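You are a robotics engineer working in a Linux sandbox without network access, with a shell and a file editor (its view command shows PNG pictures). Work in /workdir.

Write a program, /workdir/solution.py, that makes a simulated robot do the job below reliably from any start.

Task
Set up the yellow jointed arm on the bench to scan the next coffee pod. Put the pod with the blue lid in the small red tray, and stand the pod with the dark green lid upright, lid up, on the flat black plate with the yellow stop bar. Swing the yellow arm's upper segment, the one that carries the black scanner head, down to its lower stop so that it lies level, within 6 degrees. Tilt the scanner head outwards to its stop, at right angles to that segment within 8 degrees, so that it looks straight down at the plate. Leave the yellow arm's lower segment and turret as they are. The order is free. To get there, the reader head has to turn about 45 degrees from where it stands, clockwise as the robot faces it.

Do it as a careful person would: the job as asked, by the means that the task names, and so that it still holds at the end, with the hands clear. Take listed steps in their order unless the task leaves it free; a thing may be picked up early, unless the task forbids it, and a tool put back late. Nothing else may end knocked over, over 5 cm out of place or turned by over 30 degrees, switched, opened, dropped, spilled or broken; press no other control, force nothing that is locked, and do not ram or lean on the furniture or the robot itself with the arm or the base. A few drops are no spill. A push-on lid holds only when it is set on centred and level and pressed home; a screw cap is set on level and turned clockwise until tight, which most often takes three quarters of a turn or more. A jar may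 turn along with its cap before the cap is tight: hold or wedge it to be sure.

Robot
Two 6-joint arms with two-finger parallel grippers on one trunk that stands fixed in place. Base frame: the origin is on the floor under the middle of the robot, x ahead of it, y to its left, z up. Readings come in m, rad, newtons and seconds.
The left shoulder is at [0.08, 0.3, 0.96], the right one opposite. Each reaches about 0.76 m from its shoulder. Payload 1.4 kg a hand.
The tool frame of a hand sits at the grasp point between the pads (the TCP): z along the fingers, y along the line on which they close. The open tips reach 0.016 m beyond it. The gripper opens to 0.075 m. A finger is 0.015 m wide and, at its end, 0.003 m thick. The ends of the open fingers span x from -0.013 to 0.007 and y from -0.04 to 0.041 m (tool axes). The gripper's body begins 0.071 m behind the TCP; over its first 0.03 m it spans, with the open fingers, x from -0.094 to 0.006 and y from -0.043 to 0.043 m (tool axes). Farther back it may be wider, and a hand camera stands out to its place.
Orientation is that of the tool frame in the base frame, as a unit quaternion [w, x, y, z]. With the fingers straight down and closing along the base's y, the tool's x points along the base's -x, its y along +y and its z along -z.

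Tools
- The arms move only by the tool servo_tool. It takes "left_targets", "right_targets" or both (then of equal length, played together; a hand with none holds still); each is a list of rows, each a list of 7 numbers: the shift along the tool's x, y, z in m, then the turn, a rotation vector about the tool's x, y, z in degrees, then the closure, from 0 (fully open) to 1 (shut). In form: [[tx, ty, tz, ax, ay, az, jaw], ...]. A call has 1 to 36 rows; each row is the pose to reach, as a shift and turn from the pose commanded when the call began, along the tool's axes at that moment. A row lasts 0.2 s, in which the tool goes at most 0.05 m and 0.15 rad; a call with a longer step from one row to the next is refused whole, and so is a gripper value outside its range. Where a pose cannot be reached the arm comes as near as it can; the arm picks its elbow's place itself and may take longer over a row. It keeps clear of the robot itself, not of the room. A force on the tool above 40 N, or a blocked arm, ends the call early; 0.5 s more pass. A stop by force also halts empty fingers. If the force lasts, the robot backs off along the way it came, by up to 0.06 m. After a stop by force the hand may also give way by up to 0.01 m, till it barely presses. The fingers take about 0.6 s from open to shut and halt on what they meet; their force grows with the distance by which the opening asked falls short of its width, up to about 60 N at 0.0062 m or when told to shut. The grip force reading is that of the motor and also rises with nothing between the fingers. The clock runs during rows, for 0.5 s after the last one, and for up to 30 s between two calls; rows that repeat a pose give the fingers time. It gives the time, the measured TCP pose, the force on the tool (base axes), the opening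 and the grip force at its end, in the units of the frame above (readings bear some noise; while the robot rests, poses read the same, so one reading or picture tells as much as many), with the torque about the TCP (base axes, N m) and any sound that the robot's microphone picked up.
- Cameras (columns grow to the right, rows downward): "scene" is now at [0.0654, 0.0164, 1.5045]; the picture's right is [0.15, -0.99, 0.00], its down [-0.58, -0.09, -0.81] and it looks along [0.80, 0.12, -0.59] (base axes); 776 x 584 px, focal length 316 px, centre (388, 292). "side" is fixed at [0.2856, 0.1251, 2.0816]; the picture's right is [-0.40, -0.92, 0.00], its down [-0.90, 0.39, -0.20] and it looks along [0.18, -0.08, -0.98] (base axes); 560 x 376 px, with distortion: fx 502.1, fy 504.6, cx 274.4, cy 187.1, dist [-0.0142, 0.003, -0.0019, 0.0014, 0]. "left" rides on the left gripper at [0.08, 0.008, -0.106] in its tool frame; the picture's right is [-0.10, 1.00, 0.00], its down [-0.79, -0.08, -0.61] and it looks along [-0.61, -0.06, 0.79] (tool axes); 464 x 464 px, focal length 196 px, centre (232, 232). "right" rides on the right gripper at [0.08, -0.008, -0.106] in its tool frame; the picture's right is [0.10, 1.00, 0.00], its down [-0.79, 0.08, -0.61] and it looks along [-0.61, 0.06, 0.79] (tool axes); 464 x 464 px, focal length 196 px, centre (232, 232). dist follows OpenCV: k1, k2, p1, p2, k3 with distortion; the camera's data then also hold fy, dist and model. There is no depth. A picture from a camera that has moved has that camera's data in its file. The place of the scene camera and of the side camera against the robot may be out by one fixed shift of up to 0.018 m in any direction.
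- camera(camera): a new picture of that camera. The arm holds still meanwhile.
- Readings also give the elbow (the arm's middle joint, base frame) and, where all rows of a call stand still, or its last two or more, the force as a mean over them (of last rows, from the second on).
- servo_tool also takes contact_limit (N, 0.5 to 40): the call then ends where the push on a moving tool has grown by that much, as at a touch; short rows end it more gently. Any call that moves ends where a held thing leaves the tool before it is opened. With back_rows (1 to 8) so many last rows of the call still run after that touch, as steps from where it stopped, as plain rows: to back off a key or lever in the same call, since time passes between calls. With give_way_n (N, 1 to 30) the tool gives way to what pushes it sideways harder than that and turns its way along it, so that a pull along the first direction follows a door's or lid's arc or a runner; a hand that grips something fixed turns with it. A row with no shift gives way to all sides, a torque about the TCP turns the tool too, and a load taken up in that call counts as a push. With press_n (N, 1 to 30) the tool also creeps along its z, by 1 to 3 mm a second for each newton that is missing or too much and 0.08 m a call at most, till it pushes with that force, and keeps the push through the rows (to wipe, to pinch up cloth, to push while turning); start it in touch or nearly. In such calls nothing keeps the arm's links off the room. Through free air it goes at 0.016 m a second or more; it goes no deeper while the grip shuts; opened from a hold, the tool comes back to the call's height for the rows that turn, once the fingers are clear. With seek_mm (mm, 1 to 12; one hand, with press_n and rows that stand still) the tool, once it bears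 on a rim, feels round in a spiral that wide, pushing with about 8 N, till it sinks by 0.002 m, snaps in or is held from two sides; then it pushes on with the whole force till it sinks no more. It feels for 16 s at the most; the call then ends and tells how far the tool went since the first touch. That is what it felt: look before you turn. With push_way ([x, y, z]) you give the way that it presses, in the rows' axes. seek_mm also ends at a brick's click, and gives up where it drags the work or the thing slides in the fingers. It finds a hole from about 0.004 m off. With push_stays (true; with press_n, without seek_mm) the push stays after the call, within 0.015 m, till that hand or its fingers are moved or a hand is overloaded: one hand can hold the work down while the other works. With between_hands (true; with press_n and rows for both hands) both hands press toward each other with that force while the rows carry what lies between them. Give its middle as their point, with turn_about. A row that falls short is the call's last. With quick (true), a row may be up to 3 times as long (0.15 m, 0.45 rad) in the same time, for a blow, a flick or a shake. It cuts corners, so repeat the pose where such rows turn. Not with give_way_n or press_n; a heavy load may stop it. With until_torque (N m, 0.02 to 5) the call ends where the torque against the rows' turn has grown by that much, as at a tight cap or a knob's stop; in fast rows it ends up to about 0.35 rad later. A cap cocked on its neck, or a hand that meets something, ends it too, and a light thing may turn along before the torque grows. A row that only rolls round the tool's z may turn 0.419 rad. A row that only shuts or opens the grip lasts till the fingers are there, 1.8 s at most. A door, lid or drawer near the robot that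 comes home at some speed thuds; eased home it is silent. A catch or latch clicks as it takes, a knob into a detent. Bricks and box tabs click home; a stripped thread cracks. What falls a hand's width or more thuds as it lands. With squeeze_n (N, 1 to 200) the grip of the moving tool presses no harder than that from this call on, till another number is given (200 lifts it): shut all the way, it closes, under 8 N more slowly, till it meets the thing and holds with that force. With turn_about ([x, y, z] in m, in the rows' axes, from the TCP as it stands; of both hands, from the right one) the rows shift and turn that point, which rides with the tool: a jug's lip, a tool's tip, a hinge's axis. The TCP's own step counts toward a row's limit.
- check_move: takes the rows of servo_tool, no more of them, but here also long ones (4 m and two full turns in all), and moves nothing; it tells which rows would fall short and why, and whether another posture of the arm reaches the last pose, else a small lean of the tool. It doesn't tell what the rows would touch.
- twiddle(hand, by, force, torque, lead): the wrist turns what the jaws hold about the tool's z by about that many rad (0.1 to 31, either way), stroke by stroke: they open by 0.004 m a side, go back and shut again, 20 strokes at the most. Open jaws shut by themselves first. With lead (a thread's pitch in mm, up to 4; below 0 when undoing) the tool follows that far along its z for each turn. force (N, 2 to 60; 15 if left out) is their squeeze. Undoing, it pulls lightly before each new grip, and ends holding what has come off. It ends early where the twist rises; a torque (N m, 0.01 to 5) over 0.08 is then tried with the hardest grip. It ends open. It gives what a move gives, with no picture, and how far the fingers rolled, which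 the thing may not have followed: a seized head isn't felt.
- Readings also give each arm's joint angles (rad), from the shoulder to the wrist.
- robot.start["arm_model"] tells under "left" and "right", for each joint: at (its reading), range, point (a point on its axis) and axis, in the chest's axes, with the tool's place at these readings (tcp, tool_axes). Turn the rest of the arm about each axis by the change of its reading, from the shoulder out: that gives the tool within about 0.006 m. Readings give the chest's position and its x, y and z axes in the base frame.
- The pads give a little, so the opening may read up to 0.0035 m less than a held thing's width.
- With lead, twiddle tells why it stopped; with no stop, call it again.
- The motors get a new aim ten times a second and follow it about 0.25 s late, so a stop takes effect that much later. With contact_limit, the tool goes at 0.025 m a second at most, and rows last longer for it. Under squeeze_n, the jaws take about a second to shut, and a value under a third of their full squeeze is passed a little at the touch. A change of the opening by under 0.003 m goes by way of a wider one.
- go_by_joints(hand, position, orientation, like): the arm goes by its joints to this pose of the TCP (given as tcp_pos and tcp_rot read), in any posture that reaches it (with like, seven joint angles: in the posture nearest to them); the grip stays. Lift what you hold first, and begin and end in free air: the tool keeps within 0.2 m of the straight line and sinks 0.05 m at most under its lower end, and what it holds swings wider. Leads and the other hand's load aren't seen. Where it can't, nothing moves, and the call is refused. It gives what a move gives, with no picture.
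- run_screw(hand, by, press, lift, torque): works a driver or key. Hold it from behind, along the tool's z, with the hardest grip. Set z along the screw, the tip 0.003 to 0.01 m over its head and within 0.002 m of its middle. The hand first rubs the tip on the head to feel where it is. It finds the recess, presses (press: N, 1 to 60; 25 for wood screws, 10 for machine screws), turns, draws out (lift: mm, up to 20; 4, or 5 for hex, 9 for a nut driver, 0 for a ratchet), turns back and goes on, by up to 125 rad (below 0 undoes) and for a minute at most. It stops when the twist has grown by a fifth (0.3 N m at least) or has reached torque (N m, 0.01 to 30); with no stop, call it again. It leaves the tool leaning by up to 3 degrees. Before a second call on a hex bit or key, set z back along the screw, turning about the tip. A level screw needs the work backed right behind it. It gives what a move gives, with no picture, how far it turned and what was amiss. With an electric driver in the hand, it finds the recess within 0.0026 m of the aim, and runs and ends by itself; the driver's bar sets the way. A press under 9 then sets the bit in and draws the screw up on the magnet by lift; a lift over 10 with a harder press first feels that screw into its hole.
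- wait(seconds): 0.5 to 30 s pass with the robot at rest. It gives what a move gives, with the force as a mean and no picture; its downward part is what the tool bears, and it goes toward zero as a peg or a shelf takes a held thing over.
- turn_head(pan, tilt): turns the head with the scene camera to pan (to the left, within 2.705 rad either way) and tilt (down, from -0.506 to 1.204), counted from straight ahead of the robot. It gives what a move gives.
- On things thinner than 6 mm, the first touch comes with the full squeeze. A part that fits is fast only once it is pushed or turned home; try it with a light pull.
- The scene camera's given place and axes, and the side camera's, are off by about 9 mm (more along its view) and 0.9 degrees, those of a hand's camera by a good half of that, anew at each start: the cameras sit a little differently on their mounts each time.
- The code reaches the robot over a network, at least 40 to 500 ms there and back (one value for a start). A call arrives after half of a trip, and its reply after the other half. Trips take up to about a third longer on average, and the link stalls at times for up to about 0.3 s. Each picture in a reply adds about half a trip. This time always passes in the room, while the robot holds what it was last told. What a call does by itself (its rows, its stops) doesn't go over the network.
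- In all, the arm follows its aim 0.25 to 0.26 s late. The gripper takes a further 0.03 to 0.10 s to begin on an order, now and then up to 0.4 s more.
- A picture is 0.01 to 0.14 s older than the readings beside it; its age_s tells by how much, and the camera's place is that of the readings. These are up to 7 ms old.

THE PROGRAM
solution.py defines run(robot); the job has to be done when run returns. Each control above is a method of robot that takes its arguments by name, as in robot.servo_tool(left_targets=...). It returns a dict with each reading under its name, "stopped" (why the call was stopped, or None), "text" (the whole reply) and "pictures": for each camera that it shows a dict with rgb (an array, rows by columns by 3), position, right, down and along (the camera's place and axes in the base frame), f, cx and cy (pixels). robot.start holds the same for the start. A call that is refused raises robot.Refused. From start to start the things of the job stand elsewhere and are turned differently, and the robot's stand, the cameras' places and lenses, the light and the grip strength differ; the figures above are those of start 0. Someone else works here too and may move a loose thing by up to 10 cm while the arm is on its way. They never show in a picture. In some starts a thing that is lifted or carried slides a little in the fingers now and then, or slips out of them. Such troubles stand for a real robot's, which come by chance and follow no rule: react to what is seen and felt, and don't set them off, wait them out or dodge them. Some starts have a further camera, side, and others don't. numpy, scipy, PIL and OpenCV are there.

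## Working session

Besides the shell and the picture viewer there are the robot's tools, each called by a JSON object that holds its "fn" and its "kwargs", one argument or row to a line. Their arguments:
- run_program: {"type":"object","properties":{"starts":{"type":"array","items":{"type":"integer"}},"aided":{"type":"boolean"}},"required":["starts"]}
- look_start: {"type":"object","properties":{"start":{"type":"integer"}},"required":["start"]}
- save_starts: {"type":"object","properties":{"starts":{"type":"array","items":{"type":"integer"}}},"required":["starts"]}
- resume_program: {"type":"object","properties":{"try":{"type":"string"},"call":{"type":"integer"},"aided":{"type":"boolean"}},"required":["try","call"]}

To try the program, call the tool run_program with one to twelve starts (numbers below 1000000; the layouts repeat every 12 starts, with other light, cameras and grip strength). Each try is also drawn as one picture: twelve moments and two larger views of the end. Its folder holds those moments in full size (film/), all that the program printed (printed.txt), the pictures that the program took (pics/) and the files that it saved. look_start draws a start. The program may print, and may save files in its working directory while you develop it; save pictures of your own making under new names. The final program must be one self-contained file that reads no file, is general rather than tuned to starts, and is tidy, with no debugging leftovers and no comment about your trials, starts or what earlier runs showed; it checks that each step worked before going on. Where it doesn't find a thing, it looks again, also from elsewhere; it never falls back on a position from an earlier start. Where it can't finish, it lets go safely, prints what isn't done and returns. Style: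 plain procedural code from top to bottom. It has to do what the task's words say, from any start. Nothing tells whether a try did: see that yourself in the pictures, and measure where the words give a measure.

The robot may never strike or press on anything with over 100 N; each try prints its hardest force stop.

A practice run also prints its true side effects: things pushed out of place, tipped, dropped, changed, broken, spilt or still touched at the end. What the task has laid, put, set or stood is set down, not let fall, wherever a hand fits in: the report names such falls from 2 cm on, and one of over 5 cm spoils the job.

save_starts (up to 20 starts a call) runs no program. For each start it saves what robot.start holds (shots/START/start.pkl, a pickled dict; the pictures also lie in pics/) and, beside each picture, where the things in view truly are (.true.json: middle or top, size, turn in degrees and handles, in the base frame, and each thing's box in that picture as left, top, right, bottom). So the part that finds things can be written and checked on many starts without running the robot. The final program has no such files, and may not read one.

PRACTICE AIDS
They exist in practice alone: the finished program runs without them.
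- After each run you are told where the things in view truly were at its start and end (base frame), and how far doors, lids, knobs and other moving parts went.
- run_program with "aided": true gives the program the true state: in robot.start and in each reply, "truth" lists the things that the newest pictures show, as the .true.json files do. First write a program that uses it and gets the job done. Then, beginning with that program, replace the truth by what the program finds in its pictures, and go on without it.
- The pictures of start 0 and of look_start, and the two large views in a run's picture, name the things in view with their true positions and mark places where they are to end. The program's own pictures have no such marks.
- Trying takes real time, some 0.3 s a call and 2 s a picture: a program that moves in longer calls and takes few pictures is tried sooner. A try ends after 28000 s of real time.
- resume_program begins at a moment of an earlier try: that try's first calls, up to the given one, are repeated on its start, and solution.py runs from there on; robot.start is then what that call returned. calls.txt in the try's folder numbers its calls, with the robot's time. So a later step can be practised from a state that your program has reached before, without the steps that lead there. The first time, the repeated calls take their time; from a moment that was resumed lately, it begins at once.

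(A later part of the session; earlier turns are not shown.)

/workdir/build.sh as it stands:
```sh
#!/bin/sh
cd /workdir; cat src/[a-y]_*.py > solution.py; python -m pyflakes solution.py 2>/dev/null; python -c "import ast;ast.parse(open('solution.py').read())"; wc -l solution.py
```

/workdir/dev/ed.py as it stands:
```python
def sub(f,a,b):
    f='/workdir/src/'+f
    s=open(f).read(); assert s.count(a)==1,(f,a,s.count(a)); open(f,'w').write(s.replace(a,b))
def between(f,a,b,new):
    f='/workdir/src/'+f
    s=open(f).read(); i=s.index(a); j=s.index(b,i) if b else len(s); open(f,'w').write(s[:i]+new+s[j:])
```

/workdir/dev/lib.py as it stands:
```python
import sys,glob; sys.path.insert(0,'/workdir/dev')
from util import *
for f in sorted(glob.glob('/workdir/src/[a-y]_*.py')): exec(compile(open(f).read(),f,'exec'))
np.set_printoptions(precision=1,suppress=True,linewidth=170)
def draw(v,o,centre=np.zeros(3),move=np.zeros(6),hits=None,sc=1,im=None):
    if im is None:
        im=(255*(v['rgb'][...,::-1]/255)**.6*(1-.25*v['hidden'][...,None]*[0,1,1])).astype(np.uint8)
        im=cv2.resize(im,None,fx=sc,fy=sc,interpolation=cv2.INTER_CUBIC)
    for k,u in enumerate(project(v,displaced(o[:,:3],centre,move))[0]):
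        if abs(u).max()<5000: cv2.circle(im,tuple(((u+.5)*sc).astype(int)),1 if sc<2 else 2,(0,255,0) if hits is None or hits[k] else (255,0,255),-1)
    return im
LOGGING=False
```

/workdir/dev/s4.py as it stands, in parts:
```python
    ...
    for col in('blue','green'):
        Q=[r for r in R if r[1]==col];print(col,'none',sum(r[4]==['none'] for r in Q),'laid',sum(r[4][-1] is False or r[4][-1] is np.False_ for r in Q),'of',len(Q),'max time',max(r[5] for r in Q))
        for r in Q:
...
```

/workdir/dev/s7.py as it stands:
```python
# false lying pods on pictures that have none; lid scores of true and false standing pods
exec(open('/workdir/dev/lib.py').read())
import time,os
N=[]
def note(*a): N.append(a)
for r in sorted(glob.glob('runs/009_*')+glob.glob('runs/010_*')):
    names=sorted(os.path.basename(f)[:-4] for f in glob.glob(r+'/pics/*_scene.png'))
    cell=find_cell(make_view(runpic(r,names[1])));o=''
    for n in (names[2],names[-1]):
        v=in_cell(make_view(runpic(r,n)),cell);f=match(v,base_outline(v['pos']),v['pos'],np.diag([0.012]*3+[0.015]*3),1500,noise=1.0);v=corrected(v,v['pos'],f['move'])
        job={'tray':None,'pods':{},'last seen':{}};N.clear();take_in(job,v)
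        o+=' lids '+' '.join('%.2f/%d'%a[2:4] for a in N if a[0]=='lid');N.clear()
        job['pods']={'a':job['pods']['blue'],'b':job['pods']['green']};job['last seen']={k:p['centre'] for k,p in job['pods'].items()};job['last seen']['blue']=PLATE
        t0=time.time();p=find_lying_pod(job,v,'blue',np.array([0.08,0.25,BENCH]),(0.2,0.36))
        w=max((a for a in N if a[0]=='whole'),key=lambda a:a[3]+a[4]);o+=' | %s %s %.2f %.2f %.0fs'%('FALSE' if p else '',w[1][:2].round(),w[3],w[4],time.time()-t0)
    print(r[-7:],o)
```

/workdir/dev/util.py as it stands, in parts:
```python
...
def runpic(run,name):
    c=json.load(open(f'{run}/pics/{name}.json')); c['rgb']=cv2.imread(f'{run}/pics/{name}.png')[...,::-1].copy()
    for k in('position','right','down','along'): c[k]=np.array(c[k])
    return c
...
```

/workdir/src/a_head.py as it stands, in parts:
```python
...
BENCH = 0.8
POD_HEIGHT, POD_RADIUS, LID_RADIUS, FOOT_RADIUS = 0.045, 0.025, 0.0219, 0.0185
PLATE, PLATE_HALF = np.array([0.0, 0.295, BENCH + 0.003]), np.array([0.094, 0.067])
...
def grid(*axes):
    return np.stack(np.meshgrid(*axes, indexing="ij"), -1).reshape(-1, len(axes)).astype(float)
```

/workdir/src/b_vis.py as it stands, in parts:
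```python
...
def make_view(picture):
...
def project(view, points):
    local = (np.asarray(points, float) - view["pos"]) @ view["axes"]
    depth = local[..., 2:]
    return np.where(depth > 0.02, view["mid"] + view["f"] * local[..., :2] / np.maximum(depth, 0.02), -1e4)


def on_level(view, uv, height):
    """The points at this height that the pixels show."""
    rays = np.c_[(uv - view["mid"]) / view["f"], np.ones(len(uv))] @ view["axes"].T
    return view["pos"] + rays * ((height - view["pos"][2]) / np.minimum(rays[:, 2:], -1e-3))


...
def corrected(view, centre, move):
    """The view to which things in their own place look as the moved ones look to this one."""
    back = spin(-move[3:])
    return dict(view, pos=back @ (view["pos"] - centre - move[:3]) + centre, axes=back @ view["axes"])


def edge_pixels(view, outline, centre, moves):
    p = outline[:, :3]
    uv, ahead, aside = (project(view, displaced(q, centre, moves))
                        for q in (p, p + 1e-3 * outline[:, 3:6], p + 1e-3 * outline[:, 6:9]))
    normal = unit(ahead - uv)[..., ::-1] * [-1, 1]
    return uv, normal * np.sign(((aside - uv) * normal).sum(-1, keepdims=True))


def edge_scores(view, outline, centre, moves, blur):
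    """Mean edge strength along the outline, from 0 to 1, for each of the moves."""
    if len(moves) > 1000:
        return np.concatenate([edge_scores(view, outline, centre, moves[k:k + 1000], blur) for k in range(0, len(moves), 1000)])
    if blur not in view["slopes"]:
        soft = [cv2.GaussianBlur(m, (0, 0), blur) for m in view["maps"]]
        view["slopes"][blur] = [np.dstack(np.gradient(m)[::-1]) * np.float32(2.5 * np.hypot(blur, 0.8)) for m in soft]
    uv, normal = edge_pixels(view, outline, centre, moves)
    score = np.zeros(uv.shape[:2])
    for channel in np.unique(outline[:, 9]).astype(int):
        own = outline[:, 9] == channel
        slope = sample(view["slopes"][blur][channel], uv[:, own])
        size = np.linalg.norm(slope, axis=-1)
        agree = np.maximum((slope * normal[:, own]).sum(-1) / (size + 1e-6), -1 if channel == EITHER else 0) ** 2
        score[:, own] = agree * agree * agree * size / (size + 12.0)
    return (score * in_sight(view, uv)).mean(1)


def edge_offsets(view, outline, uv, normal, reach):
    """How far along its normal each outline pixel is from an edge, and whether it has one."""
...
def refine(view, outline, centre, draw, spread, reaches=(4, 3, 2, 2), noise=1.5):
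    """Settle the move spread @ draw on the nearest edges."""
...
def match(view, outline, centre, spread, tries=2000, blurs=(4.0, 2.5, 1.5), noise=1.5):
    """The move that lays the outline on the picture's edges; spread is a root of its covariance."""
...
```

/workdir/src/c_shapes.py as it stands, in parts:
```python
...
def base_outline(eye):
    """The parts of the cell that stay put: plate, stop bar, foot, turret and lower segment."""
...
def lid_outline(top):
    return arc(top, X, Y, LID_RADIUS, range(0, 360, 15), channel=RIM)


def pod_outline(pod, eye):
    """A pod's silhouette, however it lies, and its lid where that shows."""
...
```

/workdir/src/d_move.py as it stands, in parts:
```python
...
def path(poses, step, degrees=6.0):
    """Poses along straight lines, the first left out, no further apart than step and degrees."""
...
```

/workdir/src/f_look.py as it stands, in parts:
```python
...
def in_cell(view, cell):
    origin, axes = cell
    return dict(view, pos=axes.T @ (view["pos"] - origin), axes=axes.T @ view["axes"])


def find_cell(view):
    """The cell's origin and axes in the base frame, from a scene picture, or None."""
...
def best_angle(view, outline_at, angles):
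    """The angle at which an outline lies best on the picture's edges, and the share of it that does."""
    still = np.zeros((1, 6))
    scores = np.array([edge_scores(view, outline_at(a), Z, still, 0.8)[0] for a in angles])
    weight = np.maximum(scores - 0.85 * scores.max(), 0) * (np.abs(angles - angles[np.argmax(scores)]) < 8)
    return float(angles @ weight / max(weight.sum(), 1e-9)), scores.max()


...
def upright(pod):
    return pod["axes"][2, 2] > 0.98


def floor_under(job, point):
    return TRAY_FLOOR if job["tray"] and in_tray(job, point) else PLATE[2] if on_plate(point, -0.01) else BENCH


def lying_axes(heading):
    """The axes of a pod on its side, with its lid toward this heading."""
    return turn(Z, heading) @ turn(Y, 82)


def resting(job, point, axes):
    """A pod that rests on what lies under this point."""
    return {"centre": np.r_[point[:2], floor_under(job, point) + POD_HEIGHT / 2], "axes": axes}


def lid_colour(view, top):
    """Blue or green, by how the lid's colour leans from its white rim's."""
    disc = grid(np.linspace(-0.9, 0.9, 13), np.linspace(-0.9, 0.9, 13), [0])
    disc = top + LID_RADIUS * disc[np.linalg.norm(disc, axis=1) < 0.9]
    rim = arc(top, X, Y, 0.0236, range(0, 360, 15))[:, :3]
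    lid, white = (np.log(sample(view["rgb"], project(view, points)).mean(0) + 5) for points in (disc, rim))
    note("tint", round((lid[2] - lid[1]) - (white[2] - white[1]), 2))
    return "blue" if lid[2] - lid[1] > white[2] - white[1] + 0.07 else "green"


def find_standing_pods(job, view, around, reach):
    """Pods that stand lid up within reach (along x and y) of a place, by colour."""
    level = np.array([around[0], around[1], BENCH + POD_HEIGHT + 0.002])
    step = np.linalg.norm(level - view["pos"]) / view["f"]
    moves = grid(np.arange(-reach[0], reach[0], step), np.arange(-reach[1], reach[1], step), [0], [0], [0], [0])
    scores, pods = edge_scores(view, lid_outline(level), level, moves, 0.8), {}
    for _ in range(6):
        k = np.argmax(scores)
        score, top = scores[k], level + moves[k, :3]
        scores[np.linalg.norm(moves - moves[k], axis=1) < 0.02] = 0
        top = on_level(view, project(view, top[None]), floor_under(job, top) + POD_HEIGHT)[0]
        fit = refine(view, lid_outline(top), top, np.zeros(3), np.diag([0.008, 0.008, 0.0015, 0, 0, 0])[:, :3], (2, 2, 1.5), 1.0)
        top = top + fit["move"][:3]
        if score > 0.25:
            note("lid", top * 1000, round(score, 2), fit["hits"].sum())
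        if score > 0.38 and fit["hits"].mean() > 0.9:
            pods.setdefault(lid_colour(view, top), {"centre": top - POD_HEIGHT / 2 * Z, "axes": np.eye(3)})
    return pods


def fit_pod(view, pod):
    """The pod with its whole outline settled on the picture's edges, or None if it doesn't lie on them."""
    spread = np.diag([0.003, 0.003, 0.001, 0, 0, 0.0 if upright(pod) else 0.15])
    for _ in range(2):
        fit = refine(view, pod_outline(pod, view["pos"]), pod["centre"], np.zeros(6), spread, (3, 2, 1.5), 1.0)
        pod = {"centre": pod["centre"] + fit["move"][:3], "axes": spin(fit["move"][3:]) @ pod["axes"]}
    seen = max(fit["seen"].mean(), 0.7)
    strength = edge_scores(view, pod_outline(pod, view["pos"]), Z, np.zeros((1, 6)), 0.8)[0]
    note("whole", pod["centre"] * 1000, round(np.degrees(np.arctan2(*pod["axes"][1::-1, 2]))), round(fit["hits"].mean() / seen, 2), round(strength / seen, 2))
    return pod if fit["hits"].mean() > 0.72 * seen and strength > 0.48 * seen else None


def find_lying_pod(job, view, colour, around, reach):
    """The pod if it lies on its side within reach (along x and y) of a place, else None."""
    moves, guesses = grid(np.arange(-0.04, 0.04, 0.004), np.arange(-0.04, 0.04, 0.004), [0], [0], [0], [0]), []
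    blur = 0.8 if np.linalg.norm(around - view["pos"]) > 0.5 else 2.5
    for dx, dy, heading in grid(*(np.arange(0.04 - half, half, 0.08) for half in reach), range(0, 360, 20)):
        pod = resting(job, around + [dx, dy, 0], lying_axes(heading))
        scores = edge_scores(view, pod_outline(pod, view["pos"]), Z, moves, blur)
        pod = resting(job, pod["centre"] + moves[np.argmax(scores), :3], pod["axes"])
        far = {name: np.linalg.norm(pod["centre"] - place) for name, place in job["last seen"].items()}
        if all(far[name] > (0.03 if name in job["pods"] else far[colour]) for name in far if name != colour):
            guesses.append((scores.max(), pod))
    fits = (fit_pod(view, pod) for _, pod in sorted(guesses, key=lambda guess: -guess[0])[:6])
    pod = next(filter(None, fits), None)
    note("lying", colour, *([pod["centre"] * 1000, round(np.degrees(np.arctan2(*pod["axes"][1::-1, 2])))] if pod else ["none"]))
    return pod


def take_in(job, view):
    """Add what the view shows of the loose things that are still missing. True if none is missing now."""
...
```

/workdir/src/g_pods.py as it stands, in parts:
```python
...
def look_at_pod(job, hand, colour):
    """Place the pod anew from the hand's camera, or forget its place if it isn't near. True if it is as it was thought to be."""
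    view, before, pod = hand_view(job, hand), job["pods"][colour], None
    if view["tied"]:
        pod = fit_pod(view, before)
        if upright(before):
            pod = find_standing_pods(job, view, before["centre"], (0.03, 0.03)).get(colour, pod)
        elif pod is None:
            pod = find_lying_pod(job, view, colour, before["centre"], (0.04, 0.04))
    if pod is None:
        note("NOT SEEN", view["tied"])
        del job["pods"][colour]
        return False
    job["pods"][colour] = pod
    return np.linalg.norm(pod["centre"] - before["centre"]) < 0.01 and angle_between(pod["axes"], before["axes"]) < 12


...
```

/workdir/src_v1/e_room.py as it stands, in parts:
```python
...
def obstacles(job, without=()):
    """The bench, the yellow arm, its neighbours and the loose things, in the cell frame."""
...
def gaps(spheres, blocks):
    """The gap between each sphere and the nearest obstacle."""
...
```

```bash
cd /workdir && python - <<'E'
exec(open('dev/ed.py').read())
between('f_look.py','def find_standing_pods','def fit_pod','''def find_standing_pods(job, view, around, reach):
    """Pods that stand lid up within reach (along x and y) of a place, by colour."""
    level = np.array([around[0], around[1], BENCH + POD_HEIGHT + 0.002])
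    step = np.linalg.norm(level - view["pos"]) / view["f"]
    moves = grid(np.arange(-reach[0], reach[0], step), np.arange(-reach[1], reach[1], step), [0], [0], [0], [0])
    moves = moves[fits_there(job, level + moves[:, :3])]
    scores, lids = edge_scores(view, lid_outline(level), level, moves, 0.8), []
    while len(lids) < 15 and scores.max(initial=0) > 0.28:
        k = np.argmax(scores)
        score, top = scores[k], level + moves[k, :3]
        scores[np.linalg.norm(moves - moves[k], axis=1) < 0.015] = 0
        top = on_level(view, project(view, top[None]), floor_under(job, top) + POD_HEIGHT)[0]
        fit = refine(view, lid_outline(top), top, np.zeros(3), np.diag([0.008, 0.008, 0.0015, 0, 0, 0])[:, :3], (2, 2, 1.5), 1.0)
        lids.append((fit["hits"].mean(), score, top + fit["move"][:3]))
    for share, score, top in lids:
        if share > 0.7:
            note("lid", top * 1000, round(score, 2), round(share * 24))
    return {lid_colour(view, top): {"centre": top - POD_HEIGHT / 2 * Z, "axes": np.eye(3)}
            for share, score, top in sorted(lids, key=lambda lid: lid[0] + 0.3 * lid[1]) if share > 0.9}


''')
sub('f_look.py','def lid_colour','''def fits_there(job, points):
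    """Whether the fixtures leave room for a pod at each of these places."""
    spheres = np.c_[points[:, :2], np.tile([BENCH + 0.03, 0.012], (len(points), 1))]
    return gaps(spheres, obstacles(job, ["bench", "tray", "blue", "green"])) > 0


def lid_colour''')
sub('f_look.py','''        scores = edge_scores(view, pod_outline(pod, view["pos"]), Z, moves, blur)
''','''        scores = edge_scores(view, pod_outline(pod, view["pos"]), Z, moves, blur) * fits_there(job, pod["centre"] + moves[:, :3])
''')
sub('b_vis.py','''    if len(moves) > 1000:
        return np.concatenate([edge_scores(view, outline, centre, moves[k:k + 1000], blur) for k in range(0, len(moves), 1000)])
''','''    if not 0 < len(moves) <= 1000:
        return np.concatenate([[]] + [edge_scores(view, outline, centre, moves[k:k + 1000], blur) for k in range(0, len(moves), 1000)])
''')
E
./build.sh; sed -i "s/job={'tray':None,/job={'lift':30,'fold':45,'tray':None,/" dev/s7.py; python dev/s7.py
```

```text
1273 solution.py
start24  lids 0.74/23 0.71/24 0.50/18 0.33/17 0.31/17 0.31/17 | FALSE [149. -33.] 0.75 0.60 5s lids 0.86/24 0.78/24 0.41/17 0.33/19 | FALSE [148. -32.] 0.75 0.60 4s
start25  lids 0.83/24 0.57/24 0.37/17 0.35/18 | FALSE [141. -30.] 0.78 0.61 5s lids 0.85/24 0.62/24 0.41/18 0.34/18 | FALSE [141. -30.] 0.78 0.61 4s
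start29  lids 0.89/24 0.66/24 0.46/17 0.40/17 0.36/19 |  [162. -67.] 0.67 0.57 5s lids 0.88/24 0.79/24 0.42/17 0.35/22 | FALSE [162. -67.] 0.72 0.59 5s
start30  lids 0.86/24 0.62/24 0.53/18 |  [-74. 330.] 0.67 0.57 5s lids 0.84/24 0.73/24 0.39/18 0.30/17 | FALSE [138. -53.] 0.72 0.54 5s
start33  lids 0.84/24 0.72/24 0.51/18 | FALSE [145. -34.] 0.72 0.60 5s lids 0.85/24 0.75/24 0.42/19 | FALSE [145. -33.] 0.72 0.58 5s
start35  lids 0.88/24 0.72/24 0.48/19 | FALSE [134. -33.] 0.72 0.59 5s lids 0.84/24 0.81/24 | FALSE [134. -32.] 0.75 0.59 5s
start38  lids 0.88/24 0.76/24 0.46/18 0.44/17 0.37/18 0.33/21 0.32/17 | FALSE [ 48. -55.] 0.75 0.49 5s lids 0.85/24 0.78/24 0.43/17 0.38/17 0.33/18 0.31/17 | FALSE [ 17. 447.] 0.79 0.57 5s
start39  lids 0.83/24 0.69/24 0.34/19 |  [166. -68.] 0.64 0.56 5s lids 0.85/24 0.83/24 0.48/17 0.33/17 |  [166. -67.] 0.64 0.57 5s
start40  lids 0.80/24 0.52/18 0.40/24 0.31/18 | FALSE [-26.  95.] 0.83 0.52 5s lids 0.75/24 0.63/24 0.44/18 0.39/17 0.32/17 | FALSE [149. -53.] 0.67 0.54 5s
start43  lids 0.90/24 0.72/24 0.35/17 |  [184. -91.] 0.58 0.51 5s lids 0.87/24 0.83/24 |  [182. -86.] 0.61 0.53 5s
start44  lids 0.78/24 0.67/24 0.52/18 0.45/18 0.35/20 |  [156. -73.] 0.64 0.53 5s lids 0.80/24 0.76/24 0.45/18 0.35/21 |  [155. -72.] 0.64 0.52 5s
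start46  lids 0.85/24 0.67/24 0.41/17 0.29/19 | FALSE [74. 93.] 0.73 0.59 5s lids 0.79/24 0.79/24 0.41/17 0.37/17 0.35/18 | FALSE [168. -49.] 0.72 0.58 4s
```

```bash
cd /workdir && python - <<'E'
exec(open('dev/ed.py').read())
sub('b_vis.py','''    if not 0 < len(moves) <= 1000:
        return np.concatenate([[]] + [edge''','''    if len(moves) > 1000:
        return np.concatenate([edge''')
f='f_look.py'
sub(f,'scores.max(initial=0)','scores.max()')
between(f,'        lids.append(','def fit_pod','''        if fit["hits"].mean() + 0.3 * score > 1.07:
            lids.append((fit["hits"].mean() + 0.3 * score, top + fit["move"][:3]))
            note("lid", lids[-1][1] * 1000, round(score, 2), fit["hits"].sum())
    return {lid_colour(view, top): {"centre": top - POD_HEIGHT / 2 * Z, "axes": np.eye(3)} for _, top in sorted(lids, key=lambda lid: lid[0])}


''')
sub(f,'    while len(lids) < 15 and scores.max() > 0.28:\n','    for _ in range(15):\n')
sub(f,'''def fit_pod(view, pod):
    """The pod with its whole outline settled on the picture's edges, or None if it doesn't lie on them."""''','''def fit_pod(view, pod, least):
    """The pod with its whole outline settled on the picture's edges, or None if less than this share lies on them."""''')
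sub(f,'fit["hits"].mean() > 0.72 * seen and strength > 0.48 * seen','fit["hits"].mean() > least * seen and strength > 0.67 * least * seen')
sub(f,'fits = (fit_pod(view, pod) for _, pod in sorted(guesses, key=lambda guess: -guess[0])[:6])','fits = (fit_pod(view, pod, 0.86) for _, pod in sorted(guesses, key=lambda guess: -guess[0])[:10])')
sub('g_pods.py','fit_pod(view, before)','fit_pod(view, before, 0.7)')
E
./build.sh; python dev/s7.py | cut -c1-140; cat > dev/s8.py <<'E'
exec(open('/workdir/dev/lib.py').read())
import time,os
N=[]
def note(*a): N.append(a)
for r,k,col in (('runs/015_start1',-1,'green'),('runs/015_start1',-2,'green'),('runs/015_start1',-3,'green'),('runs/015_start4',-1,'blue'),('runs/015_start10',-1,'green'),('runs/015_start10',3,'blue'),('runs/015_start10',4,'blue'),('runs/014_start2',-1,'blue'),('runs/012_start2',-1,'blue'),('runs/015_start7',-1,'blue')):
    names=sorted(os.path.basename(f)[:-4] for f in glob.glob(r+'/pics/*_scene.png'))
    cell=find_cell(make_view(runpic(r,names[k])))
    v=in_cell(make_view(runpic(r,names[k])),cell);f=match(v,base_outline(v['pos']),v['pos'],np.diag([0.012]*3+[0.015]*3),1500,noise=1.0);v=corrected(v,v['pos'],f['move'])
    job={'lift':30,'fold':45,'tray':None,'pods':{},'last seen':{col:PLATE}};N.clear();take_in(job,v)
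    print(r,k,[(a[1].round().tolist(),)+a[2:] for a in N if a[0]=='whole'][-1:],len([a for a in N if a[0]=='whole']),{c:upright(p) for c,p in job['pods'].items()})
E
python dev/s8.py | sed 's/np.float64//g; s/np.True_/up/g; s/np.False_/lying/g'
```

```text
1271 solution.py
start24  lids 0.74/23 0.71/24 |  [149. -33.] 0.75 0.60 5s lids 0.86/24 0.78/24 |  [148. -32.] 0.75 0.60 5s
start25  lids 0.83/24 0.57/24 |  [141. -30.] 0.78 0.61 5s lids 0.85/24 0.62/24 |  [141. -30.] 0.78 0.61 5s
start29  lids 0.89/24 0.66/24 |  [162. -67.] 0.67 0.57 5s lids 0.88/24 0.79/24 |  [162. -67.] 0.72 0.59 5s
start30  lids 0.86/24 0.62/24 |  [-18.  94.] 0.78 0.53 5s lids 0.84/24 0.73/24 |  [138. -53.] 0.72 0.54 4s
start33  lids 0.84/24 0.72/24 |  [145. -34.] 0.72 0.60 5s lids 0.85/24 0.75/24 |  [144. -33.] 0.78 0.58 4s
start35  lids 0.88/24 0.72/24 |  [134. -33.] 0.72 0.59 5s lids 0.84/24 0.81/24 |  [134. -31.] 0.81 0.60 5s
start38  lids 0.88/24 0.76/24 |  [ 48. -56.] 0.83 0.47 5s lids 0.85/24 0.78/24 |  [ 17. 447.] 0.79 0.57 5s
start39  lids 0.83/24 0.69/24 |  [166. -68.] 0.64 0.56 5s lids 0.85/24 0.83/24 |  [ 49. -58.] 0.81 0.47 5s
start40  lids 0.80/24 0.40/24 |  [-26.  95.] 0.83 0.52 4s lids 0.75/24 0.63/24 |  [149. -53.] 0.67 0.54 5s
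start43  lids 0.90/24 0.72/24 |  [-19. 203.] 0.69 0.45 4s lids 0.87/24 0.83/24 |  [182. -86.] 0.61 0.53 5s
start44  lids 0.78/24 0.67/24 |  [156. -73.] 0.64 0.53 4s lids 0.80/24 0.76/24 |  [167. -67.] 0.67 0.54 5s
start46  lids 0.85/24 0.67/24 |  [74. 93.] 0.73 0.59 5s lids 0.79/24 0.79/24 |  [167. -50.] 0.78 0.58 4s
runs/015_start1 -1 [([140.0, -33.0, 823.0], -78, (0.61), (0.43))] 10 {'blue': up}
runs/015_start1 -2 [([199.0, -51.0, 822.0], -4, (0.56), (0.47))] 10 {'blue': up}
runs/015_start1 -3 [([147.0, -35.0, 823.0], 176, (0.69), (0.46))] 10 {'blue': up}
runs/015_start4 -1 [([128.0, 477.0, 828.0], -1, (0.97), (0.74))] 1 {'green': up, 'blue': lying}
runs/015_start10 -1 [([-33.0, 245.0, 825.0], 170, (0.98), (0.77))] 1 {'blue': up, 'green': lying}
runs/015_start10 3 [([-7.0, 285.0, 825.0], -76, (1.0), (0.75))] 1 {'green': up, 'blue': lying}
runs/015_start10 4 [([-22.0, 283.0, 826.0], -148, (0.98), (0.8))] 1 {'green': up, 'blue': lying}
runs/014_start2 -1 [([3.0, 438.0, 827.0], -26, (0.94), (0.62))] 1 {'green': up, 'blue': lying}
runs/012_start2 -1 [([-48.0, 230.0, 826.0], -137, (1.0), (0.83))] 1 {'green': up, 'blue': lying}
runs/015_start7 -1 [([-61.0, -30.0, 822.0], -82, (0.72), (0.42))] 10 {'green': up}
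```

```bash
cd /workdir && cat > /tmp/m.py <<'E'
exec(open('/workdir/dev/lib.py').read())
import os
r='runs/015_start1';names=sorted(os.path.basename(f)[:-4] for f in glob.glob(r+'/pics/*_scene.png'));ims=[]
for k in (-1,-3):
    cell=find_cell(make_view(runpic(r,names[k])))
    v=in_cell(make_view(runpic(r,names[k])),cell);f=match(v,base_outline(v['pos']),v['pos'],np.diag([0.012]*3+[0.015]*3),1500,noise=1.0);v=corrected(v,v['pos'],f['move'])
    job={'lift':30,'fold':45,'tray':None,'pods':{},'last seen':{'green':PLATE}}
    p=find_lying_pod(job,v,'green',np.array([0.14,0.085,0.8]),(0.04,0.04))
    p=fit_pod(v,resting(job,np.array([0.14,0.085]),lying_axes(-25)),0.1);o=pod_outline(p,v['pos'])
    uv,nm=(q[0] for q in edge_pixels(v,o,Z,np.zeros(6)));off,fo=edge_offsets(v,o,uv,nm,1.5)
    u=project(v,p['centre']).astype(int);w=20;sc=9
    ims.append(draw(v,o,hits=fo&(abs(off)<1),sc=sc)[(u[1]-w)*sc:(u[1]+w)*sc,(u[0]-w)*sc:(u[0]+w)*sc])
cv2.imwrite('v/a.png',np.hstack(ims))
E
python /tmp/m.py | grep -v "^whole.* 0\.[0-4][0-9]* 0"
```

```text
cell 126 127
whole [140.5, 83.9, 822.1] -41 0.72 0.48
whole [152.7, 79.8, 822.5] -71 0.56 0.31
whole [139.2, 75.1, 822.3] 43 0.78 0.37
whole [140.2, 74.9, 822.5] 50 0.75 0.35
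whole [110.5, 84.9, 822.7] -84 0.67 0.31
whole [158.1, 80.1, 822.7] -22 0.5 0.35
whole [143.5, 79.2, 822.4] -145 0.67 0.31
whole [142.1, 82.1, 822.3] 166 0.62 0.33
whole [149.4, 84.6, 822.6] 138 0.5 0.32
whole [131.2, 82.2, 822.4] -123 0.69 0.32
lying green noneTraceback (most recent call last):
  File "/tmp/m.py", line 9, in <module>
    p=fit_pod(v,resting(job,np.array([0.14,0.085]),lying_axes(-25)),0.1);o=pod_outline(p,v['pos'])
                ~~~~~~~^^^^^^^^^^^^^^^^^^^^^^^^^^^^^^^^^^^^^^^^^^^^
  File "/workdir/src/f_look.py", line 160, in resting
    return {"centre": np.r_[point[:2], floor_under(job, point) + POD_HEIGHT / 2], "axes": axes}
                                       ~~~~~~~~~~~^^^^^^^^^^^^
  File "/workdir/src/f_look.py", line 150, in floor_under
    return TRAY_FLOOR if job["tray"] and in_tray(job, point) else PLATE[2] if on_plate(point, -0.01) else BENCH
                                                                              ~~~~~~~~^^^^^^^^^^^^^^
  File "/workdir/src/f_look.py", line 142, in on_plate
    return bool((np.abs(point - PLATE)[:2] < PLATE_HALF - inset).all())
                        ~~~~~~^~~~~~~
ValueError: operands could not be broadcast together with shapes (2,) (3,) 
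```

View /workdir/v/a.png

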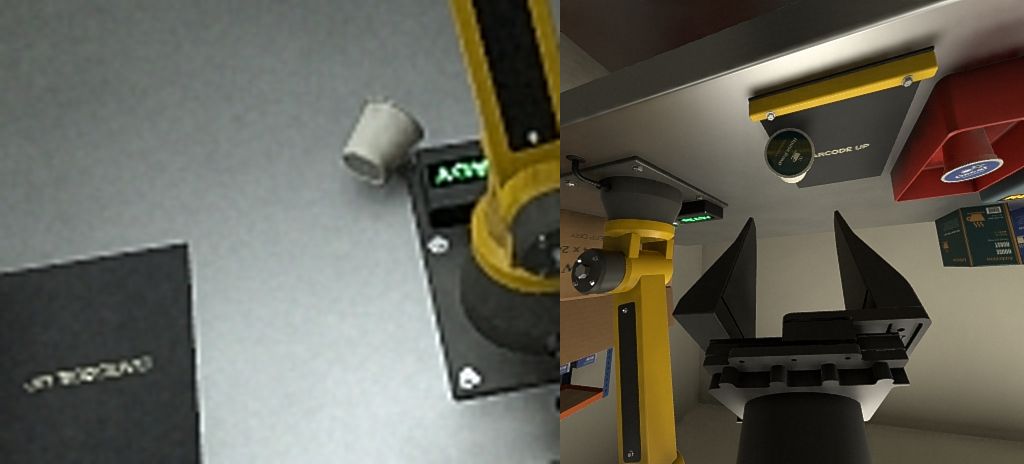

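```bash
cd /workdir && ./build.sh && rm -rf src_v2 && cp -r src src_v2
```

```text
1271 solution.py
```

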